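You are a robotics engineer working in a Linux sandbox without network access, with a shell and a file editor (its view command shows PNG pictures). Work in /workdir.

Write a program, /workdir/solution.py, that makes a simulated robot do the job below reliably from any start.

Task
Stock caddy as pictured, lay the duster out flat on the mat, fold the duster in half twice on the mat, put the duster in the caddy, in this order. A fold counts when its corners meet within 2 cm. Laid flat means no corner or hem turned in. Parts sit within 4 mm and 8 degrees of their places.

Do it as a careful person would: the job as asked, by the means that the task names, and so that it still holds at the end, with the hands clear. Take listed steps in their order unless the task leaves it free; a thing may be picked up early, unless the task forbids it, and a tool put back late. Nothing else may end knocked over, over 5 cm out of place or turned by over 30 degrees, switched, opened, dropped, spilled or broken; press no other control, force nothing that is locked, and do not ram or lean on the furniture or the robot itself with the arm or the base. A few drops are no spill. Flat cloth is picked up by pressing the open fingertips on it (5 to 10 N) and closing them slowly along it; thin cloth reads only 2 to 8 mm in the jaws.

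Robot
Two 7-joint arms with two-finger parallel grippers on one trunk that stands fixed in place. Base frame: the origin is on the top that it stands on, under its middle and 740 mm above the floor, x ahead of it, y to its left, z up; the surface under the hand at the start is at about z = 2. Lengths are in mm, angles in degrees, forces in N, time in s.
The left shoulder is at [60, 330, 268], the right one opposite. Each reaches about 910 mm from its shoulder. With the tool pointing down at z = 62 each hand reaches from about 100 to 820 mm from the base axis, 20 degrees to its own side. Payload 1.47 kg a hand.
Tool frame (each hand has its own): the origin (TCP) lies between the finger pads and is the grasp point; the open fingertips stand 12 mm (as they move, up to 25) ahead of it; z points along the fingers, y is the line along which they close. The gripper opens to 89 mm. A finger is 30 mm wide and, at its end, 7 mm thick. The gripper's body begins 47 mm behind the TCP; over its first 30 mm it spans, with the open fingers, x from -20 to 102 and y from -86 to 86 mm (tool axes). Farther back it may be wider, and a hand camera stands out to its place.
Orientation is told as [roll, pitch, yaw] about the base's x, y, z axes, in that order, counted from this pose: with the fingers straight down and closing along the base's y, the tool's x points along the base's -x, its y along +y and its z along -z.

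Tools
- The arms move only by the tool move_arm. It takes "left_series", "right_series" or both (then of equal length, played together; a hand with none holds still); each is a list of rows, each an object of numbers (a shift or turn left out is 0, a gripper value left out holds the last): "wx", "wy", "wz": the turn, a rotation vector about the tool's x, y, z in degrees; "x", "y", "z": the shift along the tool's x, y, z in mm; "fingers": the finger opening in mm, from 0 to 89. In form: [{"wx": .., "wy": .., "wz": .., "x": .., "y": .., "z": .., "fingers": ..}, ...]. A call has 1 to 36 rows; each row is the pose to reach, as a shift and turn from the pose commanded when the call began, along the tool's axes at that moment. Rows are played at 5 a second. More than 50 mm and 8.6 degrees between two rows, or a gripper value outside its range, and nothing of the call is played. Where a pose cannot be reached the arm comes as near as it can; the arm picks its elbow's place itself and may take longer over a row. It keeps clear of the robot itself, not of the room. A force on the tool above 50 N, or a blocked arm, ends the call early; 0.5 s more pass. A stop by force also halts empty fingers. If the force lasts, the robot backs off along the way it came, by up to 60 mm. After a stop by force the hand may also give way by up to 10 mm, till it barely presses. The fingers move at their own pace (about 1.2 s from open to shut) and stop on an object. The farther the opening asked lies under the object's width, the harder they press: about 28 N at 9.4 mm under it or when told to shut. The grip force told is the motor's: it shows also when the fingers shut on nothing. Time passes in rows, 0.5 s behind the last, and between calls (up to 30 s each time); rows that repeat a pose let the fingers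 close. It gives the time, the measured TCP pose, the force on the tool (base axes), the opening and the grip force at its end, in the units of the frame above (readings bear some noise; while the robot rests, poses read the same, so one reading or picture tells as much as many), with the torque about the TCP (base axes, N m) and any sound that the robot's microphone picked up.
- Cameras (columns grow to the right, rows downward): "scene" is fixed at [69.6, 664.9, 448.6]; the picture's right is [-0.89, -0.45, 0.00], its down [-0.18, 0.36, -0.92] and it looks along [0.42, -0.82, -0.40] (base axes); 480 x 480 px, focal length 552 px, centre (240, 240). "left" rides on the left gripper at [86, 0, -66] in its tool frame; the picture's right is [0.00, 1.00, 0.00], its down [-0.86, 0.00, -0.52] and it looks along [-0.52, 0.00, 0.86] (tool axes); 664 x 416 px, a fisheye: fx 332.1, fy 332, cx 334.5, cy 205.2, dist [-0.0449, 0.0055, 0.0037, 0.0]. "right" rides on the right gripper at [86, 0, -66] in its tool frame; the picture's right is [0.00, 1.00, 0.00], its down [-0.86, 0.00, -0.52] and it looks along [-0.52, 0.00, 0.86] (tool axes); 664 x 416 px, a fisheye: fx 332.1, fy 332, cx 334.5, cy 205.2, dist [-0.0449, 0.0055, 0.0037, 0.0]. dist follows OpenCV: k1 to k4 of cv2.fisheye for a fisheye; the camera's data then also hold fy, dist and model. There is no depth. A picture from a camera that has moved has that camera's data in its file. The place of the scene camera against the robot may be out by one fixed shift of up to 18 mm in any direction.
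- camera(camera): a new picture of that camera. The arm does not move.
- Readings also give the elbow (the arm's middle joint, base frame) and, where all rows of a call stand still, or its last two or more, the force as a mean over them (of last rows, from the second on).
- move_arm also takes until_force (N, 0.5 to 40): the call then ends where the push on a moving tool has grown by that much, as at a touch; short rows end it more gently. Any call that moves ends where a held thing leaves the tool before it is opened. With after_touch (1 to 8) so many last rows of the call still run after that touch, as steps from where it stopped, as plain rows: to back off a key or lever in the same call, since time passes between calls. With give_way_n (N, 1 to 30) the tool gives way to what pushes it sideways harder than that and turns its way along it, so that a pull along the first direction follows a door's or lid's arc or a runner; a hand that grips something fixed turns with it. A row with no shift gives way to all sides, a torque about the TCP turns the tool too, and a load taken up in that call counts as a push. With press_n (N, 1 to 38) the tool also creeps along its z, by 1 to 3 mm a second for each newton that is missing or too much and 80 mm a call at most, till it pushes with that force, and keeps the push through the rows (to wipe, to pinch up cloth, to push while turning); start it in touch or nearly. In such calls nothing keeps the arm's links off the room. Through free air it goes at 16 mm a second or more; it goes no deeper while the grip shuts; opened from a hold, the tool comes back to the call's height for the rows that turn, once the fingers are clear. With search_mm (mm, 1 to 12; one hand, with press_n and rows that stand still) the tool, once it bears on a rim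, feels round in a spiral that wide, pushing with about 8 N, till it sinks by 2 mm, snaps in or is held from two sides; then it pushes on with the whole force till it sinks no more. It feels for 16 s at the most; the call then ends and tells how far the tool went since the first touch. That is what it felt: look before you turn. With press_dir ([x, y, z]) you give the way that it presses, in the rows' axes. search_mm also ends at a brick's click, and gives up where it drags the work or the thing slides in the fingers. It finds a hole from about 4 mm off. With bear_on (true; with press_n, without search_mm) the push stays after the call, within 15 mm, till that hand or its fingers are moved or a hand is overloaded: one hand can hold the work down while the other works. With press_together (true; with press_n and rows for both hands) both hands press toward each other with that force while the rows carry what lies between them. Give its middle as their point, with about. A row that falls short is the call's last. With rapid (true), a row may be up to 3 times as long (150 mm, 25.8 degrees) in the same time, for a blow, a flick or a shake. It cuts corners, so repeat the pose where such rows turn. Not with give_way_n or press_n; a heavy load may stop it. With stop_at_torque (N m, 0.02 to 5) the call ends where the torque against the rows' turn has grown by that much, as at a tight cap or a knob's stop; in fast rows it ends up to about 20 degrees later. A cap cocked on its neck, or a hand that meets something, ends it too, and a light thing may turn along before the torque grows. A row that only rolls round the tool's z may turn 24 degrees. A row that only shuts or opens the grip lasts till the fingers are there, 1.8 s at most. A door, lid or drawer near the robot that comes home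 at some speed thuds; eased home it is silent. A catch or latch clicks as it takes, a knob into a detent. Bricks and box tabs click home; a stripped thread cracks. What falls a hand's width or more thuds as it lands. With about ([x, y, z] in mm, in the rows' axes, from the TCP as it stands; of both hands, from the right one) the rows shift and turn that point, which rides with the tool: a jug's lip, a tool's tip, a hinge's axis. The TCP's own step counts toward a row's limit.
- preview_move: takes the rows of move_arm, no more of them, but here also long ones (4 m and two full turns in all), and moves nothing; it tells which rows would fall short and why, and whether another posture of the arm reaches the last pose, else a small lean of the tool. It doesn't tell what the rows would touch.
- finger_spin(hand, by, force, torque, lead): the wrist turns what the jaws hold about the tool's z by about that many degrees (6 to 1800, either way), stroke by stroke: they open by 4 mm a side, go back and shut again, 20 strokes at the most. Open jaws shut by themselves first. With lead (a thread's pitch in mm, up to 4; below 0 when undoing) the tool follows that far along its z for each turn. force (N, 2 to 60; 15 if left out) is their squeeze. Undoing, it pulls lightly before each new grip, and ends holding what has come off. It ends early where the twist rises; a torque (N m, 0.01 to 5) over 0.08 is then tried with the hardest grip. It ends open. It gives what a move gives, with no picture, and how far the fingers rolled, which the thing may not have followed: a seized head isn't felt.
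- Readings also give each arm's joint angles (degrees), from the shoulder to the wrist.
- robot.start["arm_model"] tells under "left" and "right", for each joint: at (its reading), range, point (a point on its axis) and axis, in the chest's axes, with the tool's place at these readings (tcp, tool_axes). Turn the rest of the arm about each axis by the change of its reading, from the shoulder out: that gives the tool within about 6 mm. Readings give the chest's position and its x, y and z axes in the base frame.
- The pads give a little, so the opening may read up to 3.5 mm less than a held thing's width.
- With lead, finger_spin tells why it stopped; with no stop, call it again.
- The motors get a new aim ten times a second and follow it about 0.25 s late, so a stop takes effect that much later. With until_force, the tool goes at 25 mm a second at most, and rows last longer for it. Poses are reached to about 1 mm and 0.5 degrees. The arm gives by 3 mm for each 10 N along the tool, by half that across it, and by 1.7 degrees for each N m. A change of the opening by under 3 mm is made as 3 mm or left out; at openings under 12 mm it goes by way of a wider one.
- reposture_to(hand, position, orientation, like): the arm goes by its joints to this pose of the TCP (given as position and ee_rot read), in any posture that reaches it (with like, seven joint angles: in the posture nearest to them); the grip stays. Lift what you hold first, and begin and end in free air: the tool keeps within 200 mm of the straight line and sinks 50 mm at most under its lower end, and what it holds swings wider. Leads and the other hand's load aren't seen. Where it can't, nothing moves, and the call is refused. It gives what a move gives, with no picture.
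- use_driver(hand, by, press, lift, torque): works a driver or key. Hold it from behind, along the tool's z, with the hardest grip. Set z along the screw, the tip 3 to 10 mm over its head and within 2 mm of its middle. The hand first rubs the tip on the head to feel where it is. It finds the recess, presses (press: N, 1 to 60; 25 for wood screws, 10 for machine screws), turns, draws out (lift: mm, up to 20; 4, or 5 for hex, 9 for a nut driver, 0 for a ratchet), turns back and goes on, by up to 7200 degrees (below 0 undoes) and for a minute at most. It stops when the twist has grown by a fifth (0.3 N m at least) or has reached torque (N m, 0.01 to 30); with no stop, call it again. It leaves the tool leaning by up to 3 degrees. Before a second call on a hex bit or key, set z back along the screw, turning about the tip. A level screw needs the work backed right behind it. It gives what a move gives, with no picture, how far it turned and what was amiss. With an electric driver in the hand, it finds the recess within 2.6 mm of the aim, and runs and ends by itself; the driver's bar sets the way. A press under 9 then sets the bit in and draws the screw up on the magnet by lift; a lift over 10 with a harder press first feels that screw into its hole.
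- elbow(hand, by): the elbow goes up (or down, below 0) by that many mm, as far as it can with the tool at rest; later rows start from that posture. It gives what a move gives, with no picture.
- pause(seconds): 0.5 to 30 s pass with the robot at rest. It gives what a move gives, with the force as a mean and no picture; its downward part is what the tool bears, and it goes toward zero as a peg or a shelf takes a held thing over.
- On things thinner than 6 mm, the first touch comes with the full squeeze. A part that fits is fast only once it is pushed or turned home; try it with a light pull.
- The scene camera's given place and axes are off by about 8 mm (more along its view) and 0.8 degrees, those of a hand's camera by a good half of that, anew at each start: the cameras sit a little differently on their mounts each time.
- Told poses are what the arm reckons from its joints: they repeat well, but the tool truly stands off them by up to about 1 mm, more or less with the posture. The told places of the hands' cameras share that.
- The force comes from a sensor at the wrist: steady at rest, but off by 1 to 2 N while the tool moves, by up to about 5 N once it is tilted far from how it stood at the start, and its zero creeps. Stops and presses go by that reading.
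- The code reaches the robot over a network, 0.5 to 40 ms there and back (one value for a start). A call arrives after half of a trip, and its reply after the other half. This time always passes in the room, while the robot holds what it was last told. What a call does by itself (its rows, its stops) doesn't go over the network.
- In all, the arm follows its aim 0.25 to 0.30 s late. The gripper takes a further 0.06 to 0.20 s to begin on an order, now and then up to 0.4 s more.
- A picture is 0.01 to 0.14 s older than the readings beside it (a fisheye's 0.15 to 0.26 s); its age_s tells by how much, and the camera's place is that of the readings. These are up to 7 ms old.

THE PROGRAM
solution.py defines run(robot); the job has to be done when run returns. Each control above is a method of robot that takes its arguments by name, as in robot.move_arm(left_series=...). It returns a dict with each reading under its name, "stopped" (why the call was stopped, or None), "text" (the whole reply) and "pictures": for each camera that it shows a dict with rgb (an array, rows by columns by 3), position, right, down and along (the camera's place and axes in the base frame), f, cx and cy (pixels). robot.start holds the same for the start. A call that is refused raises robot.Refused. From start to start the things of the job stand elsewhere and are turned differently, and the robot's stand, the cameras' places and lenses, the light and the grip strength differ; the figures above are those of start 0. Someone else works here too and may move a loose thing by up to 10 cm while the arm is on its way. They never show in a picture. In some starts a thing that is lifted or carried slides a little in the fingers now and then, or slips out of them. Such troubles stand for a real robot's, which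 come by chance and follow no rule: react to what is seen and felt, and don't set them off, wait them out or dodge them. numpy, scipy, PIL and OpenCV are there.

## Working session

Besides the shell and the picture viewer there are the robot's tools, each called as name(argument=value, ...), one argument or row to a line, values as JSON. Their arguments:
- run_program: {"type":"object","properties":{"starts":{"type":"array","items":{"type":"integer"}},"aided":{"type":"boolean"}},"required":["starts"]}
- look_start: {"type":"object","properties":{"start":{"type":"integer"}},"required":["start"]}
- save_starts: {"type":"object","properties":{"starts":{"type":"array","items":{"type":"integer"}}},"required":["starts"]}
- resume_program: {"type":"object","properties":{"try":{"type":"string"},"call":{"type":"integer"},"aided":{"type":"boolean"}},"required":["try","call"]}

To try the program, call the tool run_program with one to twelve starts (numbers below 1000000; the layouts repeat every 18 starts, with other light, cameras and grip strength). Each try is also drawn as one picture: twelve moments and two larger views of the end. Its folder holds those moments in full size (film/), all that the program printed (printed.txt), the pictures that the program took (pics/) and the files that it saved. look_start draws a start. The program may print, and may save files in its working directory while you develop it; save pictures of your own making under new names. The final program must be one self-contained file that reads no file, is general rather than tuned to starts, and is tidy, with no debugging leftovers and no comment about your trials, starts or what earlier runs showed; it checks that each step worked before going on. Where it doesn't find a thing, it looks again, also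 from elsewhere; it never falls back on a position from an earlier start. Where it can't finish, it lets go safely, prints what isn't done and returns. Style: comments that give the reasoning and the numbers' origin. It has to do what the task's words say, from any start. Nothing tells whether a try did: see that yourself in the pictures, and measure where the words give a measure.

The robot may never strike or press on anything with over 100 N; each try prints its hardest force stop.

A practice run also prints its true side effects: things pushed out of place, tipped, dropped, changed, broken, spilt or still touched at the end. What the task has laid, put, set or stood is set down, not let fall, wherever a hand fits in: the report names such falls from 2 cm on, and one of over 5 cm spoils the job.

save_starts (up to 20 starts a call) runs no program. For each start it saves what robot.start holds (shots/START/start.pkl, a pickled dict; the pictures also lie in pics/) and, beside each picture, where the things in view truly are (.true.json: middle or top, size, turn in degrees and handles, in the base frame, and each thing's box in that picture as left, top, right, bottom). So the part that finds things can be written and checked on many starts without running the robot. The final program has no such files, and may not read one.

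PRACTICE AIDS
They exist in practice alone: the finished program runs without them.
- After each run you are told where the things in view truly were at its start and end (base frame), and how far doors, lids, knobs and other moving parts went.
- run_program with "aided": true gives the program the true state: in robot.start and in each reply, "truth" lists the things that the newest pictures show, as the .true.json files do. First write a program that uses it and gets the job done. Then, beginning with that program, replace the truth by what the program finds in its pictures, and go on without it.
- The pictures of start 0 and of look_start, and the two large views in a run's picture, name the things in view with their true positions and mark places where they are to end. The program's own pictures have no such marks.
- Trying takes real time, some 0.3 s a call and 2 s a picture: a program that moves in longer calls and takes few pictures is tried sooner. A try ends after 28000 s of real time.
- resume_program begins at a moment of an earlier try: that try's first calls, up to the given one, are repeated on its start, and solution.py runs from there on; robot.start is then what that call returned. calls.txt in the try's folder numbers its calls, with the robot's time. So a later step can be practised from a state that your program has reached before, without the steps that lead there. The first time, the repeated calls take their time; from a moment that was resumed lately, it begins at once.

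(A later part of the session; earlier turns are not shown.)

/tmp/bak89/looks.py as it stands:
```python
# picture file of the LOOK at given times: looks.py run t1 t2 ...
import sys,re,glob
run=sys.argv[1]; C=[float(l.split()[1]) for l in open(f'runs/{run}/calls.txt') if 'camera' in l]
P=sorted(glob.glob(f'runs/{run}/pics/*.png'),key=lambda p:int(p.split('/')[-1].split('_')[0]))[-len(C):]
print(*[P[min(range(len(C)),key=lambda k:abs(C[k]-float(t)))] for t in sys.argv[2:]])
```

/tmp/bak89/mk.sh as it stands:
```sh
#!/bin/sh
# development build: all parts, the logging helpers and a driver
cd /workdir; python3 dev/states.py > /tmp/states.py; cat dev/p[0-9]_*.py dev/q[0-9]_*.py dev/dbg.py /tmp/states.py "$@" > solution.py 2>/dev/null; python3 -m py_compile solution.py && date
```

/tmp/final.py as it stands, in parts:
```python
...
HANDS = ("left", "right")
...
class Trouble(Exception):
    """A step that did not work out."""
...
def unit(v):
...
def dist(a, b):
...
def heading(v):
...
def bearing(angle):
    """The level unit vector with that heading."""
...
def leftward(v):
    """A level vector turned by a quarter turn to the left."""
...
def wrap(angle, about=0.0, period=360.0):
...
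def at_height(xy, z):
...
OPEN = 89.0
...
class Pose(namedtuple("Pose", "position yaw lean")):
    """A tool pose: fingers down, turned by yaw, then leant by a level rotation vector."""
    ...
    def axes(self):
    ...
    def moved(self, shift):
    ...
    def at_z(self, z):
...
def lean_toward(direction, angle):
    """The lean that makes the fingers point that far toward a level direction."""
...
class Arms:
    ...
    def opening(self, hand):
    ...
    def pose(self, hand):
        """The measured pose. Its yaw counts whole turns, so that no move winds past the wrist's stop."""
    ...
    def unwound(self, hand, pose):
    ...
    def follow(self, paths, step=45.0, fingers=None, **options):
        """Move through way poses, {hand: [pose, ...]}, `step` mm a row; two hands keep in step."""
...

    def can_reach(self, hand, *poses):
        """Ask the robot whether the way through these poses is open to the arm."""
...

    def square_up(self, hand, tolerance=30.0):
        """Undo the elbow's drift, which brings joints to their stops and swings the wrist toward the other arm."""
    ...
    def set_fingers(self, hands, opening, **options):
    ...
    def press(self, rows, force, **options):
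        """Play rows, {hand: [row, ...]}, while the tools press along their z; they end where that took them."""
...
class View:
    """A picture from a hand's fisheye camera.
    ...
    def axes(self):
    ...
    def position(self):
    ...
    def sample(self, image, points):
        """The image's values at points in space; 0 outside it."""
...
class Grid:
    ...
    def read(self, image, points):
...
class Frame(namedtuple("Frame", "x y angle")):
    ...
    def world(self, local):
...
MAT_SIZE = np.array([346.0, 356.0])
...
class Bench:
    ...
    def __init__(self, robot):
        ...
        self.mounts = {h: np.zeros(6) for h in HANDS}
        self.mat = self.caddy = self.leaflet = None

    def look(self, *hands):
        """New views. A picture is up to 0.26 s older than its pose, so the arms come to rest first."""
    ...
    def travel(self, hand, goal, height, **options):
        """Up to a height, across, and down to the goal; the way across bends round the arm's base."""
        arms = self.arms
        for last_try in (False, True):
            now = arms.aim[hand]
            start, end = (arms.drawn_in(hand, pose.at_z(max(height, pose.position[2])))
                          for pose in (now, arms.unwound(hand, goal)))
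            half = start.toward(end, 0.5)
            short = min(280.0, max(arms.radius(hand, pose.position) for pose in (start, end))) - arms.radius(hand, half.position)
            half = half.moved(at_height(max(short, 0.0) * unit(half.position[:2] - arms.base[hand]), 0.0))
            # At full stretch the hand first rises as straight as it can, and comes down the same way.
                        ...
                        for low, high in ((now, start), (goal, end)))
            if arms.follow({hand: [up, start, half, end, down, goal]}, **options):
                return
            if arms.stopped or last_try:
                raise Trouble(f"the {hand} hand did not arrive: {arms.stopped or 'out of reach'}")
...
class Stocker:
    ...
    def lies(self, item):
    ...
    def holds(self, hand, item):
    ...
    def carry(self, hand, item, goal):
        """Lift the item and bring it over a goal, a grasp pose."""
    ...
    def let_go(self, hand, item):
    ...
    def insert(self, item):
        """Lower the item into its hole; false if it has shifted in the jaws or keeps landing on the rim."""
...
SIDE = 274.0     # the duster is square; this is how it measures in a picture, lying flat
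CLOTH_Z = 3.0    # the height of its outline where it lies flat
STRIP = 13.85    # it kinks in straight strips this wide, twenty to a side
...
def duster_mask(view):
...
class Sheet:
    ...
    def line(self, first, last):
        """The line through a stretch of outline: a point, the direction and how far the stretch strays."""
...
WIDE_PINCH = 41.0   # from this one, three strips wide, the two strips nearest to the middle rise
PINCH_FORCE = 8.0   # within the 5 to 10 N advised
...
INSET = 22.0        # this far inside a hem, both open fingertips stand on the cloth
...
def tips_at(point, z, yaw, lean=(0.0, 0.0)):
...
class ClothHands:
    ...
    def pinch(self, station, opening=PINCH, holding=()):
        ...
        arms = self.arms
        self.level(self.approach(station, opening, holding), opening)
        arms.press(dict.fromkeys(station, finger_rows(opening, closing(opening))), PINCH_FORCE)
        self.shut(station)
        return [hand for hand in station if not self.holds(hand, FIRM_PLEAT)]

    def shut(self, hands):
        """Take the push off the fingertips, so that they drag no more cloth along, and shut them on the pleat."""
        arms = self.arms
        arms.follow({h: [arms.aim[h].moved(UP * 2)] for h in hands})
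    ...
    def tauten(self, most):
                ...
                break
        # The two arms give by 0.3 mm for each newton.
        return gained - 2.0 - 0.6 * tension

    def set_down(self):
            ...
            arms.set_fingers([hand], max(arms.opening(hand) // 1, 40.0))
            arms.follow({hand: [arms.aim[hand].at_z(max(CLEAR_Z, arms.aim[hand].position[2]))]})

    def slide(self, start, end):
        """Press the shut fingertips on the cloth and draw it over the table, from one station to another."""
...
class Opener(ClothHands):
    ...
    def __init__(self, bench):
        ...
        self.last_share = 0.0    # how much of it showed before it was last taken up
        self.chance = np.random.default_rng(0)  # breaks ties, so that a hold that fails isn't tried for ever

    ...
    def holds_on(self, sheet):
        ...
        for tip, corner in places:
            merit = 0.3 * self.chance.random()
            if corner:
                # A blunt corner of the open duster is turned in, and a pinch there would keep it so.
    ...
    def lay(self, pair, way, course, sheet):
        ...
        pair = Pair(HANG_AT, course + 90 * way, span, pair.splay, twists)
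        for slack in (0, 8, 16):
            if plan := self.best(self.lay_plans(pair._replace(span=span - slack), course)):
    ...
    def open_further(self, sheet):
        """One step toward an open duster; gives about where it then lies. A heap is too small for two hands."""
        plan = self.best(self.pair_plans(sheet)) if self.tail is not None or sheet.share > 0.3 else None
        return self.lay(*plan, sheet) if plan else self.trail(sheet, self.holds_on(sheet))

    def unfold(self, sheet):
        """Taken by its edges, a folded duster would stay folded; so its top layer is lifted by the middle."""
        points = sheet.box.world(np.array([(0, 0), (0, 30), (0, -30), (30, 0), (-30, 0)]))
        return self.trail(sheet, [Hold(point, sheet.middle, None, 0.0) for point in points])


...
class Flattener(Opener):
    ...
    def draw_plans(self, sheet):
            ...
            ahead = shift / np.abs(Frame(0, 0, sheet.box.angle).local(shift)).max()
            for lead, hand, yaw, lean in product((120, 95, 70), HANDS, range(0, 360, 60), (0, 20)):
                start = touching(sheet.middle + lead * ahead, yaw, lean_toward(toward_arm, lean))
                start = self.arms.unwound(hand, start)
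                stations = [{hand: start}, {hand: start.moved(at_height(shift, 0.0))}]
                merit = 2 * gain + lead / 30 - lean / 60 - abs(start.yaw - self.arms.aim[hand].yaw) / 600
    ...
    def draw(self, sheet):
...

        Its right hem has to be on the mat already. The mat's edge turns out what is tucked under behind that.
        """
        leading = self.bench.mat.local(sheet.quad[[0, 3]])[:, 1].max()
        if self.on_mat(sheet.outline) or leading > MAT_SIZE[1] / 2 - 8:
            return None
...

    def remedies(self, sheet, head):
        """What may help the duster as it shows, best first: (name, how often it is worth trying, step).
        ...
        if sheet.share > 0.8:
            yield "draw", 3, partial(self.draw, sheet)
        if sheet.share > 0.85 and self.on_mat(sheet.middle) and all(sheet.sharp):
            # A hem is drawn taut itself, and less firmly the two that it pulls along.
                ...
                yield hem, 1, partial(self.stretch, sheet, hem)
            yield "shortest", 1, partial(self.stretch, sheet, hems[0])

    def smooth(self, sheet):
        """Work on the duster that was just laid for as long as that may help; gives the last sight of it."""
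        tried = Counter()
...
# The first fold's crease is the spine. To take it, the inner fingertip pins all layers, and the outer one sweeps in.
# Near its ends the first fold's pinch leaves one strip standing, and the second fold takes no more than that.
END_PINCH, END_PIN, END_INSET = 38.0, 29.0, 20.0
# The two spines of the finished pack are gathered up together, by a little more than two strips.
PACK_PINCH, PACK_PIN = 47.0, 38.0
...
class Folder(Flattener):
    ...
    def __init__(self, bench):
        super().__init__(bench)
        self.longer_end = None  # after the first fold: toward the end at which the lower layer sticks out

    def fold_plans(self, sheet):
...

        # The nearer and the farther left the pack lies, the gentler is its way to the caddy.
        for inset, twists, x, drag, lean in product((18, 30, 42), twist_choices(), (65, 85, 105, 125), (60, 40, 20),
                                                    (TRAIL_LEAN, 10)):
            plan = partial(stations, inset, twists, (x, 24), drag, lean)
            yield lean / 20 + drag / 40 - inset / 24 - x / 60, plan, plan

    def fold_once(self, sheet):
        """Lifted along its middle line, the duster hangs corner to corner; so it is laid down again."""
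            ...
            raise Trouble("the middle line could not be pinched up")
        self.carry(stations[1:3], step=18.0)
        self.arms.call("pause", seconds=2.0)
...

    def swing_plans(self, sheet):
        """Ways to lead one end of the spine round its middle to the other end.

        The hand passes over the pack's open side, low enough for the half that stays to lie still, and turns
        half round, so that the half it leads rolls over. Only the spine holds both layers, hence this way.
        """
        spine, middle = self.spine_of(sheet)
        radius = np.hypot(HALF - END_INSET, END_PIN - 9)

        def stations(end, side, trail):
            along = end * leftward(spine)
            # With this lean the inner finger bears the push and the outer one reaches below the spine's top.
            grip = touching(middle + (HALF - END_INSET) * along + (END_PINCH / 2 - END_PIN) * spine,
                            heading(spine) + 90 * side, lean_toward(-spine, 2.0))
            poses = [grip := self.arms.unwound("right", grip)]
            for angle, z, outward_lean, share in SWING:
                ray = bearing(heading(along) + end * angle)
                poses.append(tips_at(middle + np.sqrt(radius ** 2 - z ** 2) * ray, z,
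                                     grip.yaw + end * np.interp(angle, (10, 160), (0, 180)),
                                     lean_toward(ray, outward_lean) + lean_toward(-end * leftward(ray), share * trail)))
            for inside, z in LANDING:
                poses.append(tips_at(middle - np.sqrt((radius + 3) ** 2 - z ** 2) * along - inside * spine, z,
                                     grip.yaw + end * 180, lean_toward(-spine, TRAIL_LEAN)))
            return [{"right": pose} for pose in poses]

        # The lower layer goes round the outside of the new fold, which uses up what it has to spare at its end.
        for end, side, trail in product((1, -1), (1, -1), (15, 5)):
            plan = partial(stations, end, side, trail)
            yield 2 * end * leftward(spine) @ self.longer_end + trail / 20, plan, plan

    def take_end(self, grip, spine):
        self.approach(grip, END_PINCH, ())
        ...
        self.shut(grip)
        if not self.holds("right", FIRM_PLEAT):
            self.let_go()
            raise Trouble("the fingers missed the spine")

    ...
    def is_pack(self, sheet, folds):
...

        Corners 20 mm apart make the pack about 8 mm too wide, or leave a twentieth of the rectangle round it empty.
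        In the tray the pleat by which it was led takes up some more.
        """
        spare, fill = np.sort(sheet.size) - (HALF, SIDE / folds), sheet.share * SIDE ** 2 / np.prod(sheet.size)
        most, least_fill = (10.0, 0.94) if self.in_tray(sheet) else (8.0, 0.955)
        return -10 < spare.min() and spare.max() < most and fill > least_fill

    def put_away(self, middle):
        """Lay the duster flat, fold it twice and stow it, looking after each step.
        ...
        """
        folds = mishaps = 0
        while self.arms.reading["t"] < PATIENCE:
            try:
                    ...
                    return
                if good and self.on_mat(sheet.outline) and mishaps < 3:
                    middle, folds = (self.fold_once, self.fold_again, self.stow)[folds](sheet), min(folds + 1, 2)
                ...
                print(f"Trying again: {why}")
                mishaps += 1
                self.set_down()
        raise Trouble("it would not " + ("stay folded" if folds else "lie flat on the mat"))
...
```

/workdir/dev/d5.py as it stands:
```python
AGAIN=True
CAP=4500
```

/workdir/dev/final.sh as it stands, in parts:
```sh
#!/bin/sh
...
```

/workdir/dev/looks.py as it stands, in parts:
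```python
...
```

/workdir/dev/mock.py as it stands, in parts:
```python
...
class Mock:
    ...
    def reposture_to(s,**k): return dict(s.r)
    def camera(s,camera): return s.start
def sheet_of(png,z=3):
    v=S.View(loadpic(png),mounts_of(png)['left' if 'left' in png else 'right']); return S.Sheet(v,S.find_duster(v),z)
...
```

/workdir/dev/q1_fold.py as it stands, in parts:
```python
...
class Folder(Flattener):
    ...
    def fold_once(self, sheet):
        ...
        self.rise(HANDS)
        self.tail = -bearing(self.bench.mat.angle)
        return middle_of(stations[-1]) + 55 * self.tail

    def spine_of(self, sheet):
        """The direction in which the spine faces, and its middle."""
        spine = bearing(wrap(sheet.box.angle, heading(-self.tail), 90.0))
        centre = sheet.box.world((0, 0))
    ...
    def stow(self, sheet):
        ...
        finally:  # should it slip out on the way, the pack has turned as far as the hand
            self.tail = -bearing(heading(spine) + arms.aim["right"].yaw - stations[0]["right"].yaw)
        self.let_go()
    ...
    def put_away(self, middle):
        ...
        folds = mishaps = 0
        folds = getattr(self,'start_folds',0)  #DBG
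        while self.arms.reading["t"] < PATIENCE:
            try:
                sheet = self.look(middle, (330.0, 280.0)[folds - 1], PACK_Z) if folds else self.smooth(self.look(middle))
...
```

View /tmp/a.png

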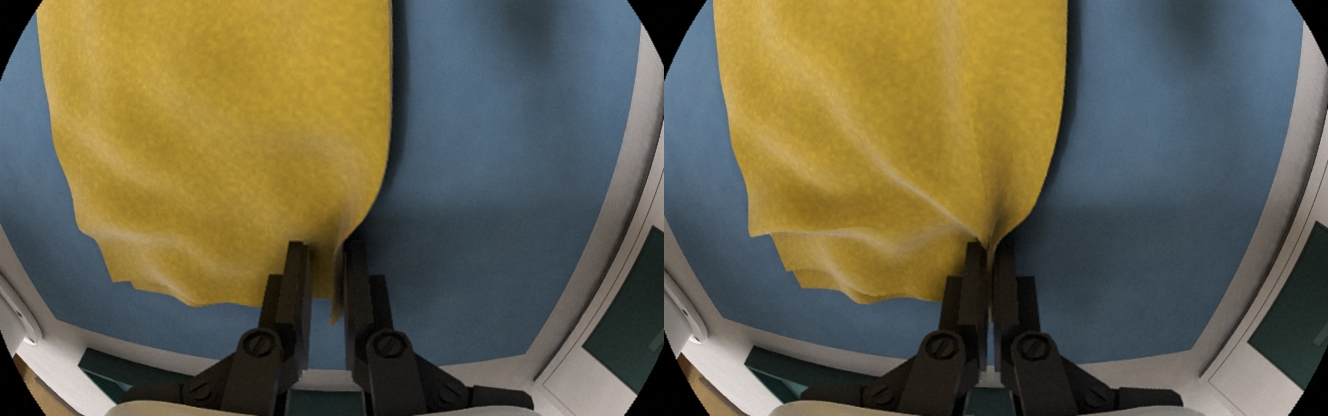

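```bash
cd /workdir && python3 - <<'E'
import re
def sub(f,a,b,n=1):
    s=open(f).read(); assert s.count(a)>=1,(f,a); 
    if n==1: assert s.count(a)==1,(f,a,s.count(a))
    open(f,'w').write(s.replace(a,b))
q='dev/q1_fold.py'
sub(q,'''# Near its ends the first fold's pinch leaves one strip standing, and the second fold takes no more than that.
END_PINCH, END_PIN, END_INSET = 38.0, 29.0, 20.0
''','''# The second fold takes just the strip that the first one left standing, so the pin is on the next strip;
# farther inside it would raise a ridge, which shifts the upper layer's corner.
END_PINCH, END_PIN, END_INSET = 32.0, 20.0, 20.0
''')
sub(q,'''        self.longer_end = None  # after the first fold: toward the end at which the lower layer sticks out
''','''        self.mishaps = 0  # how often running the step at hand has failed
''')
sub(q,'''        # The nearer and the farther left the pack lies, the gentler is its way to the caddy.
        for inset''','''        # Close to the side hems the pleat rises most cleanly; where it didn't, the cloth has kept a kink.
        best_inset = (18, 42, 30)[self.mishaps]
        # The nearer and the farther left the pack lies, the gentler is its way to the caddy.
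        for inset''')
sub(q,"yield lean / 20 + drag / 40 - inset / 24 - x / 60, plan, plan","yield lean / 20 + drag / 40 - abs(inset - best_inset) / 8 - x / 60, plan, plan")
s=open(q).read()
a=s.index("    def fold_once(self, sheet):"); b=s.index("        self.carry(stations[1:3], step=18.0)")
s=s[:a]+'''    def reaches(self, station):
        """How far the cloth reaches to either side of each hand, along the line on which its fingers close."""
        steps, found = np.arange(70.0, 160.0), []
        for hand, view in zip(station, self.bench.look(*station)):
            point, across = station[hand].position[:2], unit(station[hand].axes[:2, 1])
            starts = point + np.linspace(0, 16, 5)[:, None, None] * unit(middle_of(station) - point)
            for side in (-1, 1):
                lines = at_height(starts + side * steps[:, None] * across, CLOTH_Z)
                found.append(np.median((steps * (view.sample(duster_mask(view), lines) > 0.5)).max(1)))
        return np.array(found)

    def take_middle_line(self, grip):
        """One clean pleat reads 2 to 3 mm and draws a strip in from each side; two would put the fold off its line."""
        self.level(self.approach(grip, WIDE_PINCH, ()), WIDE_PINCH)
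        before = self.reaches(grip)
        self.gather(grip, WIDE_PINCH)
        after = self.reaches(grip)
        log('  REACH',before,after,before-after)  #DBG
        drawn_in = np.where(after > 0, before - after, 0.0)
        if drawn_in.max() > 1.7 * STRIP or not all(1.4 < self.arms.opening(hand) < 3.6 for hand in HANDS):
            self.release(HANDS, WIDE_PINCH)
            raise Trouble("the middle line did not come up as one pleat")

    def fold_once(self, sheet):
        """Lifted along its middle line, the duster hangs corner to corner; so it is laid down again."""
        plan = self.best(self.fold_plans(sheet), WIDE_PINCH)
        if not plan:
            raise Trouble("there is no room to fold the duster")
        stations = plan()
        log('skew %.1f'%(dist(*sheet.quad[[1, 3]]) - dist(*sheet.quad[[0, 2]])))  #DBG
        log('FOLD',plan.args,[{h[0]:(p.position.astype(int).tolist(),int(p.yaw)) for h,p in st.items()} for st in (stations[0],stations[-1])])  #DBG
        self.take_middle_line(stations[0])
'''+s[b:]
a=s.index("    def swing_plans(self, sheet):"); b=s.index("    def take_end(self, grip, spine):")
s=s[:a]+'''    def swing_plans(self, sheet):
        """Ways to lead the right end of the spine round its middle to the left end, where there is room to stow it.

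        The hand passes over the pack's open side, low enough for the half that stays to lie still, and turns
        half round, so that the half it leads rolls over. Only the spine holds both layers, hence this way.
        """
        spine, middle = self.spine_of(sheet)
        along, radius = -leftward(spine), np.hypot(HALF - END_INSET, STRIP)

        def stations(side, trail):
            # With this lean the inner finger bears the push and the outer one reaches below the spine's top.
            grip = touching(middle + (HALF - END_INSET) * along + (END_PINCH / 2 - END_PIN) * spine,
                            heading(spine) + 90 * side, lean_toward(-spine, 2.0))
            poses = [grip := self.arms.unwound("right", grip)]
            for angle, z, outward_lean, share in SWING:
                ray = bearing(heading(along) - angle)
                poses.append(tips_at(middle + np.sqrt(radius ** 2 - z ** 2) * ray, z,
                                     grip.yaw - np.interp(angle, (10, 160), (0, 180)),
                                     lean_toward(ray, outward_lean) + lean_toward(leftward(ray), share * trail)))
            for inside, z in LANDING:
                poses.append(tips_at(middle - np.sqrt((radius + 3) ** 2 - z ** 2) * along - inside * spine, z,
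                                     grip.yaw - 180, lean_toward(-spine, TRAIL_LEAN)))
            return [{"right": pose} for pose in poses]

        for side, trail in product((1, -1), (15, 5)):
            plan = partial(stations, side, trail)
            yield trail / 20, plan, plan

'''+s[b:]
open(q,'w').write(s)
sub(q,'''        if not self.holds("right", FIRM_PLEAT):
            self.let_go()
            raise Trouble("the fingers missed the spine")''','''        if not FIRM_PLEAT < self.arms.opening("right") < 6:  # more is a strip that lies across the jaws
            self.let_go()
            raise Trouble("the fingers missed the spine")''')
sub(q,'''        Corners 20 mm apart make the pack about 8 mm too wide, or leave a twentieth of the rectangle round it empty.
        In the tray the pleat by which it was led takes up some more.
        """
        spare, fill = np.sort(sheet.size) - (HALF, SIDE / folds), sheet.share * SIDE ** 2 / np.prod(sheet.size)
        most, least_fill = (10.0, 0.94) if self.in_tray(sheet) else (8.0, 0.955)
        log('  PACK',folds,spare.round(),round(fill,3),sheet.blunt.round(),spread(self.arms))  #DBG
        return -10 < spare.min() and spare.max() < most and fill > least_fill
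''','''        Corners 20 mm apart make the pack about 8 mm too wide, leave a twentieth of the rectangle round it empty, or
        blunt the corner in which all four meet. In the tray the pleat by which it was led distorts it some more.
        """
        spare, fill = np.sort(sheet.size) - (HALF, SIDE / folds), sheet.share * SIDE ** 2 / np.prod(sheet.size)
        most, least_fill = (15.0, 0.925) if self.in_tray(sheet) else (8.0, 0.955)
        blunt = sheet.blunt[np.argmax(sheet.quad @ (self.tail - leftward(self.tail)))] if folds == 2 else 0.0
        log('  PACK',folds,spare.round(),round(fill,3),sheet.blunt.round(),'open %.0f'%blunt,spread(self.arms))  #DBG
        return -10 < spare.min() and spare.max() < most and fill > least_fill and blunt < 11
''')
sub(q,"        folds = mishaps = 0\n","        folds = 0\n")
sub(q,"self.on_mat(sheet.outline) and mishaps < 3:","self.on_mat(sheet.outline) and self.mishaps < 3:")
sub(q,"                mishaps = 0\n","                self.mishaps = 0\n")
sub(q,"                mishaps += 1\n","                self.mishaps += 1\n")
sub(q,"        folds = getattr(self,'start_folds',0)  #DBG\n","        folds = getattr(self,'start_folds',0)  #DBG\n        if folds: self.tail=np.array([0.,1])  #DBG\n")

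p='dev/p8_hands.py'
sub(p,'''        arms = self.arms
        self.level(self.approach(station, opening, holding), opening)
        arms.press(dict.fromkeys(station, finger_rows(opening, closing(opening))), PINCH_FORCE)
        self.shut(station)
        return [hand for hand in station if not self.holds(hand, FIRM_PLEAT)]
''','''        self.level(self.approach(station, opening, holding), opening)
        self.gather(station, opening)
        return [hand for hand in station if not self.holds(hand, FIRM_PLEAT)]

    def gather(self, hands, opening):
        self.arms.press(dict.fromkeys(hands, finger_rows(opening, closing(opening))), PINCH_FORCE)
        self.shut(hands)
''')
sub(p,'''            arms.follow({hand: [arms.aim[hand].at_z(max(CLEAR_Z, arms.aim[hand].position[2]))]})

''','''            arms.follow({hand: [arms.aim[hand].at_z(max(CLEAR_Z, arms.aim[hand].position[2]))]}, step=15.0)
            arms.set_fingers([hand], OPEN)

''')
sub(p,'''        # The two arms give by 0.3 mm for each newton.
''','''        if not all(map(self.holds, HANDS)):
            raise Trouble("the duster slipped out")
        # The two arms give by 0.3 mm for each newton.
''')

p='dev/p5_bench.py'
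sub(p,'''        self.mat = self.caddy = self.leaflet = None
''','''        self.mat = self.caddy = self.leaflet = None
        self.wary = False  # whether something stopped a hand on its last way
''')
sub(p,'''        arms = self.arms
        for last_try in (False, True):
''','''        arms = self.arms
        if self.wary:  # a stop takes effect 0.25 s late, so the force grows with the speed
            options["step"] = 12.0
        for last_try in (False, True):
''')
sub(p,'''            if arms.follow({hand: [up, start, half, end, down, goal]}, **options):
                return
''','''            arrived = arms.follow({hand: [up, start, half, end, down, goal]}, **options)
            self.wary = bool(arms.stopped)
            if arrived:
                return
''')
sub(p,'''            short = min(280.0, max(arms.radius(hand, pose.position) for pose in (start, end))) - arms.radius(hand, half.position)
''','''            wide = min(280.0, max(arms.radius(hand, pose.position) for pose in (start, end)))
            short = wide - arms.radius(hand, half.position)
''')

p='dev/p9_lay.py'
sub(p,"for slack in (0, 8, 16):","for slack in (0, 8, 16, 30, 45):")
sub(p,'''        self.chance = np''','''        self.best_share = 0.0    # the most that has shown since it was last a heap
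        self.fruitless = 0       # how many steps since then have not added to that
        self.chance = np''')
sub(p,"            merit = 0.3 * self.chance.random()\n","            merit = (0.3 + 0.5 * max(self.fruitless - 1, 0) * (sheet.share < 0.8)) * self.chance.random()\n")
sub(p,'''        """One step toward an open duster; gives about where it then lies. A heap is too small for two hands."""
        plan =''','''        """One step toward an open duster; gives about where it then lies. A heap is too small for two hands.

        It takes three to five steps; where seven have brought nothing, a fold is pinched in with each of them.
        """
        self.fruitless = 0 if sheet.share > self.best_share + 0.04 else self.fruitless + 1
        self.best_share = max(self.best_share, sheet.share)
        if self.fruitless >= 7 and sheet.share < 0.8:
            return self.unfold(sheet)
        plan =''')
sub(p,'''        points = sheet.box.world(np.array([(0, 0), (0, 30), (0, -30), (30, 0), (-30, 0)]))
        return self.trail(sheet, [Hold(point, sheet.middle, None, 0.0) for point in points])''','''        self.best_share, self.fruitless = 0.0, 0
        points = sheet.box.world(np.array([(0, 0), (0, 30), (0, -30), (30, 0), (-30, 0)]))
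        return self.trail(sheet, [Hold(sheet.inside(point, INSET), sheet.middle, None, 0.0) for point in points])''')

p='dev/q0_flat.py'
sub(p,'''            for lead, hand, yaw, lean in product((120, 95, 70), HANDS, range(0, 360, 60), (0, 20)):
                start = touching(sheet.middle + lead * ahead, yaw, lean_toward(toward_arm, lean))
                start = self.arms.unwound(hand, start)
''','''            points = {lead: sheet.inside(sheet.middle + lead * ahead, 14.0) for lead in (120, 95, 70)}
            for lead, hand, yaw, lean in product(points, HANDS, range(0, 360, 60), (0, 20)):
                start = self.arms.unwound(hand, touching(points[lead], yaw, lean_toward(toward_arm, lean)))
''')
sub(p,'''        Its right hem has to be on the mat already. The mat's edge turns out what is tucked under behind that.
''','''        Its right hem has to be whole, and on the mat already. The mat's edge turns out what is tucked under behind it.
''')
sub(p,"if self.on_mat(sheet.outline) or leading > MAT_SIZE[1] / 2 - 8:","if self.on_mat(sheet.outline) or leading > MAT_SIZE[1] / 2 - 8 or sheet.blunt[[0, 3]].max() > 30:")
sub(p,'''    def remedies(self, sheet, head):''','''    def tug_plans(self, sheet):
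        """Ways to draw the bluntest corner out with one hand; beside an arm's column there is no room for two."""
        tip = sheet.quad[np.argmax(sheet.blunt)]
        point, outward = sheet.inside(tip, 8.0), unit(tip - sheet.middle)
        for drag, hand, yaw, lean in product((28, 20, 12), HANDS, range(0, 360, 45), (0, 20)):
            if self.on_mat(tip + drag * outward):
                start = self.arms.unwound(hand, touching(point, yaw, lean_toward(outward, lean)))
                stations = [{hand: start}, {hand: start.moved(at_height(drag * outward, 0.0))}]
                yield drag / 10 - lean / 60 - abs(start.yaw - self.arms.aim[hand].yaw) / 600, stations.copy, stations

    def tug(self, sheet):
        """Gives where the duster then lies, or None if no hand has room for it."""
        stations = self.best(self.tug_plans(sheet), 0.0)
        log('TUG',stations and [{h[0]:p.position[:2].astype(int).tolist() for h,p in st.items()} for st in stations])  #DBG
        if not stations:
            return None
        self.slide(*stations)
        return sheet.middle

    def remedies(self, sheet, head):''')
sub(p,'''            yield "draw", 3, partial(self.draw, sheet)
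''','''            yield "draw", 3 if sheet.share > 0.9 and all(sheet.sharp) else 1, partial(self.draw, sheet)
''')
sub(p,'''            yield "shortest", 1, partial(self.stretch, sheet, hems[0])
''','''            yield "shortest", 1, partial(self.stretch, sheet, hems[0])
        if sheet.share > 0.95 and self.on_mat(sheet.outline) and sheet.blunt.max() < 22:
            yield "tug", 2, partial(self.tug, sheet)
''')
p='dev/p1_motion.py'
s=open(p).read(); a=s.index("    def can_reach("); b=s.index("    def square_up("); open(p,'w').write(s[:a]+s[b:])
E
grep -n "can_reach\|longer_end" dev/[pq][0-9]_*.py dev/dbg.py; sed -i 's/CAP=4500/CAP=3400/' dev/d5.py; sh dev/mk.sh dev/d5.py; sh dev/final.sh /tmp/final.py; awk 'length>120{print NR": "$0}' /tmp/final.py
```

```text
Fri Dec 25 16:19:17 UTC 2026
undefined set()
unused {'run'}
attrs unused set()
attrs unknown {'_replace'}
long [700, 860, 1260, 2254, 2269, 2273, 2337]
2373 /tmp/final.py
700:         return float(np.mean(self.view.sample(self.view.sat, foot + np.outer(heights, axis)) > 0.22)) if heights else 0.0
860:         rows = [np.maximum(outside((0, 0), (width, 215)), z - CADDY_FLOOR - top) for width, top in ((44, 79), (26, 116))]
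1260:         seen = ItemFit(self.bench.look("right"), item).refine(lambda p: (at_height(p, CADDY_FLOOR), UP), hole[:2], (3, 3))
2254:                 way.append((way[-1][0] + step * bearing((before + course) / 2 + np.sign(course - before) * steer), course))
2269:             sides = np.array([station["right"].position[:2] + (HALF / 2 + 2) * bearing(caddy.angle) for station in plan()])
2273:         for side, steer, slant, lane, tilt in product((1, -1), (60, 68, 78, 88), (25, 35, 45, 60), (0, -10, 10), (0, 8)):
2337:                 sheet = self.look(middle, (330.0, 280.0)[folds - 1], PACK_Z) if folds else self.smooth(self.look(middle))
```

```bash
cd /workdir && grep -h "PACK 2" runs/085_start*/log.txt | head -30; cat > /tmp/t1.py <<'E'
import sys; sys.path.insert(0,'dev')
from mock import *
for n in (339,342):
    v=S.View(loadpic(f'runs/086_start25/pics/{n}_right.png'),mounts_of('runs/085_start25/pics/x.png')['right'],13)
    m=S.duster_mask(v); print(m.mean(), np.median(v.hue[m]), np.median(v.sat[m]))
E
python3 /tmp/t1.py; ls runs | grep 085
```

```text
[1718]   PACK 2 [1. 6.] 0.968 [4. 9. 4. 7.] SPREAD 27 xy 25
[1831]   PACK 2 [1. 7.] 0.932 [ 8. 16.  4.  8.] SPREAD 26 xy 25
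[2452]   PACK 2 [-2.  2.] 0.976 [5. 4. 6. 4.] SPREAD 80 xy 80
[2634]   PACK 2 [ 7. 18.] 0.872 [ 8. 22. 15. 13.] SPREAD 86 xy 86
[4211]   PACK 2 [1. 5.] 0.947 [ 7. 12. 11.  3.] SPREAD 95 xy 95
[1788]   PACK 2 [-2.  5.] 0.98 [2. 4. 6. 6.] SPREAD 17 xy 17
[1819]   PACK 2 [-1.  4.] 0.978 [3. 4. 5. 7.] SPREAD 17 xy 17
[1845]   PACK 2 [-1.  4.] 0.977 [3. 4. 5. 7.] SPREAD 17 xy 17
[1873]   PACK 2 [-2.  5.] 0.98 [2. 4. 6. 6.] SPREAD 17 xy 17
[2095]   PACK 2 [-0.  4.] 0.969 [7. 3. 7. 4.] SPREAD 13 xy 13
[2256]   PACK 2 [ 2. 12.] 0.933 [ 7.  8.  6. 13.] SPREAD 18 xy 18
[1581]   PACK 2 [1. 4.] 0.951 [10. 13. 13.  2.] SPREAD 57 xy 57
[2721]   PACK 2 [ 3. 17.] 0.915 [ 6. 26. 27.  3.] SPREAD 33 xy 33
[3948]   PACK 2 [1. 4.] 0.964 [6. 5. 4. 4.] SPREAD 16 xy 14
[4081]   PACK 2 [5. 6.] 0.961 [10.  6.  4.  8.] SPREAD 16 xy 16
[4085]   PACK 2 [5. 6.] 0.961 [10.  6.  4.  8.] SPREAD 16 xy 16
[2418]   PACK 2 [2. 3.] 0.976 [6. 3. 8. 2.] SPREAD 12 xy 12
[2575]   PACK 2 [ 4. 13.] 0.953 [ 2.  8.  7. 13.] SPREAD 19 xy 19
[2133]   PACK 2 [ 8. 19.] 0.884 [14. 20. 26.  3.] SPREAD 43 xy 43
[2086]   PACK 2 [ 7. 15.] 0.891 [10. 17. 23.  4.] SPREAD 37 xy 36
[3912]   PACK 2 [11. 19.] 0.896 [10. 16. 34.  8.] SPREAD 50 xy 49
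[1622]   PACK 2 [1. 5.] 0.972 [9. 3. 7. 9.] SPREAD 14 xy 13
[1785]   PACK 2 [ 5. 16.] 0.947 [ 9. 14. 12. 12.] SPREAD 27 xy 26
[3988]   PACK 2 [2. 2.] 0.978 [7. 3. 6. 3.] SPREAD 14 xy 13
[4113]   PACK 2 [ 3. 10.] 0.942 [ 7.  9.  5. 17.] SPREAD 16 xy 16
[4118]   PACK 2 [ 3. 10.] 0.941 [ 4.  9.  7. 17.] SPREAD 16 xy 16
0.31145012743280814 46.79485 0.6735902
0.30339145041705284 46.67167 0.68738216
085_start18
085_start20
085_start21
085_start22
085_start25
085_start26
085_start27
085_start28
085_start30
085_start34
085_start35
085_start45
```

```bash
cd /workdir && python3 - <<'E'
def sub(f,a,b):
    s=open(f).read(); assert s.count(a)==1,(f,a,s.count(a)); open(f,'w').write(s.replace(a,b))
sub('dev/q1_fold.py','''        self.take_middle_line(stations[0])
''','''        self.take_middle_line(stations[0])
        self.best_share, self.fruitless = 0.0, 0
''')
sub('dev/mock.py','def camera(s,camera): return s.start',"def camera(s,camera): return s.start\n")
E
sh dev/mk.sh dev/d5.py; nproc; for r in 085_start25 085_start20 085_start27 085_start26 085_start22 085_start45; do (N=22 timeout 170 python3 dev/mock.py $r > /tmp/m_$r.txt 2>&1 &) ; done; sleep 100; for f in /tmp/m_085*.txt; do echo $f; grep -v " ok " $f | cut -c1-200 | head -30; grep -c " ok " $f; grep "fold\|stow\|tug" $f; done
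```

```text
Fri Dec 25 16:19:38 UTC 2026
2
/tmp/m_085_start20.txt
[0.25, 0.38, 0.69, 0.25, 0.35, 0.41, 0.82, 0.93, 0.83, 0.85, 0.95, 0.96, 0.98, 0.5, 0.25, 0.27, 0.43, 0.71, 0.72, 0.93, 0.75, 0.94]
Traceback (most recent call last):
  File "/workdir/dev/mock.py", line 56, in <module>
    elif f.is_pack(s,2) and f.on_mat(s.outline): b.arms.robot.thick=4; attempt('stow',lambda:f.stow(s)); b.arms.robot.thick=2.2
         ~~~~~~~~~^^^^^
  File "/workdir/solution.py", line 2374, in is_pack
    blunt = sheet.blunt[np.argmax(sheet.quad @ (self.tail - leftward(self.tail)))] if folds == 2 else 0.0
                                                            ~~~~~~~~^^^^^^^^^^^
  File "/workdir/solution.py", line 49, in leftward
    return np.stack([-v[..., 1], v[..., 0]], -1)
                      ~^^^^^^^^
IndexError: too many indices for array: array is 0-dimensional, but 1 were indexed
0
    elif f.is_pack(s,2) and f.on_mat(s.outline): b.arms.robot.thick=4; attempt('stow',lambda:f.stow(s)); b.arms.robot.thick=2.2
    blunt = sheet.blunt[np.argmax(sheet.quad @ (self.tail - leftward(self.tail)))] if folds == 2 else 0.0
/tmp/m_085_start22.txt
[0.25, 0.34, 0.3, 0.61, 0.88, 0.96, 0.82, 0.87, 0.95, 0.95, 0.98, 0.49, 0.26, 0.27, 0.42, 0.39, 0.89, 0.97, 0.89, 0.98, 0.98, 0.98]
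Traceback (most recent call last):
  File "/workdir/dev/mock.py", line 56, in <module>
    elif f.is_pack(s,2) and f.on_mat(s.outline): b.arms.robot.thick=4; attempt('stow',lambda:f.stow(s)); b.arms.robot.thick=2.2
         ~~~~~~~~~^^^^^
  File "/workdir/solution.py", line 2374, in is_pack
    blunt = sheet.blunt[np.argmax(sheet.quad @ (self.tail - leftward(self.tail)))] if folds == 2 else 0.0
                                                            ~~~~~~~~^^^^^^^^^^^
  File "/workdir/solution.py", line 49, in leftward
    return np.stack([-v[..., 1], v[..., 0]], -1)
                      ~^^^^^^^^
IndexError: too many indices for array: array is 0-dimensional, but 1 were indexed
0
    elif f.is_pack(s,2) and f.on_mat(s.outline): b.arms.robot.thick=4; attempt('stow',lambda:f.stow(s)); b.arms.robot.thick=2.2
    blunt = sheet.blunt[np.argmax(sheet.quad @ (self.tail - leftward(self.tail)))] if folds == 2 else 0.0
/tmp/m_085_start25.txt
[0.23, 0.39, 0.66, 0.75, 0.83, 0.88, 0.89, 0.93, 0.97, 0.97, 0.5, 0.26, 0.33, 0.7, 0.82, 0.94, 0.94, 0.92, 0.94, 0.95, 0.98, 0.5]
Traceback (most recent call last):
  File "/workdir/dev/mock.py", line 56, in <module>
    elif f.is_pack(s,2) and f.on_mat(s.outline): b.arms.robot.thick=4; attempt('stow',lambda:f.stow(s)); b.arms.robot.thick=2.2
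         ~~~~~~~~~^^^^^
  File "/workdir/solution.py", line 2374, in is_pack
    blunt = sheet.blunt[np.argmax(sheet.quad @ (self.tail - leftward(self.tail)))] if folds == 2 else 0.0
                                                            ~~~~~~~~^^^^^^^^^^^
  File "/workdir/solution.py", line 49, in leftward
    return np.stack([-v[..., 1], v[..., 0]], -1)
                      ~^^^^^^^^
IndexError: too many indices for array: array is 0-dimensional, but 1 were indexed
0
    elif f.is_pack(s,2) and f.on_mat(s.outline): b.arms.robot.thick=4; attempt('stow',lambda:f.stow(s)); b.arms.robot.thick=2.2
    blunt = sheet.blunt[np.argmax(sheet.quad @ (self.tail - leftward(self.tail)))] if folds == 2 else 0.0
/tmp/m_085_start26.txt
[0.22, 0.3, 0.34, 0.62, 0.82, 0.82, 0.84, 0.84, 0.89, 0.96, 0.9, 0.97, 0.96, 0.96, 0.98, 0.5, 0.26, 0.28, 0.35, 0.41, 0.46, 0.78]
Traceback (most recent call last):
  File "/workdir/dev/mock.py", line 56, in <module>
    elif f.is_pack(s,2) and f.on_mat(s.outline): b.arms.robot.thick=4; attempt('stow',lambda:f.stow(s)); b.arms.robot.thick=2.2
         ~~~~~~~~~^^^^^
  File "/workdir/solution.py", line 2374, in is_pack
    blunt = sheet.blunt[np.argmax(sheet.quad @ (self.tail - leftward(self.tail)))] if folds == 2 else 0.0
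                                                            ~~~~~~~~^^^^^^^^^^^
  File "/workdir/solution.py", line 49, in leftward
    return np.stack([-v[..., 1], v[..., 0]], -1)
                      ~^^^^^^^^
IndexError: too many indices for array: array is 0-dimensional, but 1 were indexed
0
    elif f.is_pack(s,2) and f.on_mat(s.outline): b.arms.robot.thick=4; attempt('stow',lambda:f.stow(s)); b.arms.robot.thick=2.2
    blunt = sheet.blunt[np.argmax(sheet.quad @ (self.tail - leftward(self.tail)))] if folds == 2 else 0.0
/tmp/m_085_start27.txt
[0.25, 0.4, 0.64, 0.72, 0.8, 0.93, 0.96, 0.92, 0.98, 0.98, 0.98, 0.51, 0.28, 0.4, 0.71, 0.79, 0.86, 0.74, 0.8, 0.86, 0.85, 0.96]
Traceback (most recent call last):
  File "/workdir/dev/mock.py", line 56, in <module>
    elif f.is_pack(s,2) and f.on_mat(s.outline): b.arms.robot.thick=4; attempt('stow',lambda:f.stow(s)); b.arms.robot.thick=2.2
         ~~~~~~~~~^^^^^
  File "/workdir/solution.py", line 2374, in is_pack
    blunt = sheet.blunt[np.argmax(sheet.quad @ (self.tail - leftward(self.tail)))] if folds == 2 else 0.0
                                                            ~~~~~~~~^^^^^^^^^^^
  File "/workdir/solution.py", line 49, in leftward
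    return np.stack([-v[..., 1], v[..., 0]], -1)
                      ~^^^^^^^^
IndexError: too many indices for array: array is 0-dimensional, but 1 were indexed
0
    elif f.is_pack(s,2) and f.on_mat(s.outline): b.arms.robot.thick=4; attempt('stow',lambda:f.stow(s)); b.arms.robot.thick=2.2
    blunt = sheet.blunt[np.argmax(sheet.quad @ (self.tail - leftward(self.tail)))] if folds == 2 else 0.0
/tmp/m_085_start45.txt
[0.25, 0.35, 0.35, 0.51, 0.86, 0.96, 0.88, 0.96, 0.85, 0.95, 0.97, 0.97, 0.97, 0.97, 0.85, 0.97, 0.91, 0.96, 0.96, 0.98, 0.98, 0.88]
Traceback (most recent call last):
  File "/workdir/dev/mock.py", line 56, in <module>
    elif f.is_pack(s,2) and f.on_mat(s.outline): b.arms.robot.thick=4; attempt('stow',lambda:f.stow(s)); b.arms.robot.thick=2.2
         ~~~~~~~~~^^^^^
  File "/workdir/solution.py", line 2374, in is_pack
    blunt = sheet.blunt[np.argmax(sheet.quad @ (self.tail - leftward(self.tail)))] if folds == 2 else 0.0
                                                            ~~~~~~~~^^^^^^^^^^^
  File "/workdir/solution.py", line 49, in leftward
    return np.stack([-v[..., 1], v[..., 0]], -1)
                      ~^^^^^^^^
IndexError: too many indices for array: array is 0-dimensional, but 1 were indexed
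0
    elif f.is_pack(s,2) and f.on_mat(s.outline): b.arms.robot.thick=4; attempt('stow',lambda:f.stow(s)); b.arms.robot.thick=2.2
    blunt = sheet.blunt[np.argmax(sheet.quad @ (self.tail - leftward(self.tail)))] if folds == 2 else 0.0
```

```bash
cd /workdir && python3 - <<'E'
def sub(f,a,b):
    s=open(f).read(); assert s.count(a)==1,(f,a,s.count(a)); open(f,'w').write(s.replace(a,b))
q='dev/q1_fold.py'
sub(q,'''        self.mishaps = 0  # how often running the step at hand has failed
''','''        self.mishaps = 0  # how often running the step at hand has failed
        self.facing = bench.mat.angle  # about the heading in which the spine faces
''')
sub(q,'''        self.tail = -bearing(self.bench.mat.angle)
        return middle_of(stations[-1]) + 55 * self.tail
''','''        self.facing = self.bench.mat.angle
        return middle_of(stations[-1]) - 55 * bearing(self.facing)
''')
sub(q,"wrap(sheet.box.angle, heading(-self.tail), 90.0)","wrap(sheet.box.angle, self.facing, 90.0)")
sub(q,'''self.tail = -bearing(heading(spine) + arms.aim["right"].yaw - stations[0]["right"].yaw)''','''self.facing = heading(spine) + arms.aim["right"].yaw - stations[0]["right"].yaw''')
sub(q,"sheet.quad @ (self.tail - leftward(self.tail))","sheet.quad @ bearing(self.facing + 135)")
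sub(q,"if folds: self.tail=np.array([0.,1])","if folds: self.facing=-90")
E
sh dev/mk.sh dev/d5.py; for r in 085_start25 085_start20 085_start27 085_start26 085_start22 085_start45; do (N=18 timeout 100 python3 dev/mock.py $r > /tmp/m_$r.txt 2>&1 &) ; done; sleep 20; while pgrep -f dev/mock.py >/dev/null; do sleep 3; done; for f in /tmp/m_085*.txt; do echo $f; grep -v " ok \|draw none" $f | cut -c1-200 | head -14; grep -c " ok " $f; grep "fold\|stow\|tug" $f; done
```

```text
/tmp/m_085_start20.txt
0
/tmp/m_085_start22.txt
0
/tmp/m_085_start25.txt
0
/tmp/m_085_start26.txt
0
/tmp/m_085_start27.txt
0
/tmp/m_085_start45.txt
0
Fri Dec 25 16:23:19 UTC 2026
```

```bash
cd /workdir && cat > /tmp/t2.py <<'E'
import sys; sys.path.insert(0,'dev')
from mock import *
import subprocess,re
for run in sys.argv[1:]:
    b=bench(run); f=S.Folder(b)
    L=re.findall(r'LOOK ([\d.]+) t (\d+)',open(f'runs/{run}/log.txt',errors='ignore').read())
    k=next(i for i,(s,t) in enumerate(L) if i and .47<float(s)<.52 and float(L[i-1][0])>.95)
    pics=subprocess.run(['python3','dev/looks.py',run,L[k-1][1],L[k][1],L[k+1][1]],capture_output=True,text=True).stdout.split()
    sh=[sheet_of(p) for p in pics]
    f.reaches=lambda st:np.full(4,137.)
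    def attempt(name,fn):
        t=time.time()
        try: r=fn(); r='none' if r is None else 'ok'
        except S.Trouble as why: r=str(why)
        print(run,np.round(b.mat),name,r,'%.1fs'%(time.time()-t),flush=True)
    attempt('tug',lambda:f.tug(sh[0])); attempt('fold1',lambda:f.fold_once(sh[0])); attempt('fold2',lambda:f.fold_again(sh[1])); print(f.is_pack(sh[2],2)); attempt('down',f.set_down)
    attempt('unfold',lambda:f.unfold(sh[2]))
    del f.reaches
    b.look=lambda *h:[sh[0].view]*2
    print(f.reaches({'left':S.Pose([*sh[0].middle+(0,100),20],90),'right':S.Pose([*sh[0].middle-(0,100),20],90)}))
E
(timeout 80 python3 /tmp/t2.py 085_start27 085_start20 > /tmp/o1 2>&1 &); timeout 80 python3 /tmp/t2.py 085_start26 085_start22 > /tmp/o2 2>&1; cat /tmp/o1 /tmp/o2
```

```text
085_start27 [ 248. -202.    0.] tug ok 0.0s
085_start27 [ 248. -202.    0.] fold1 ok 0.9s
085_start27 [ 248. -202.    0.] fold2 ok 0.1s
False
085_start27 [ 248. -202.    0.] down none 0.0s
085_start27 [ 248. -202.    0.] unfold ok 0.4s
[136. 131. 134. 136.]
085_start20 [ 299. -201.   -0.] tug none 0.1s
085_start26 [ 297. -250.    0.] tug ok 0.0s
085_start26 [ 297. -250.    0.] fold1 ok 0.3s
085_start26 [ 297. -250.    0.] fold2 ok 0.1s
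True
085_start26 [ 297. -250.    0.] down none 0.0s
085_start26 [ 297. -250.    0.] unfold ok 0.3s
[134. 134. 133. 135.]
085_start22 [ 348. -251.   -0.] tug ok 0.1s
085_start22 [ 348. -251.   -0.] fold1 ok 0.5s
085_start22 [ 348. -251.   -0.] fold2 ok 0.0s
True
085_start22 [ 348. -251.   -0.] down none 0.0s
085_start22 [ 348. -251.   -0.] unfold ok 0.1s
[130. 141. 141. 130.]
```

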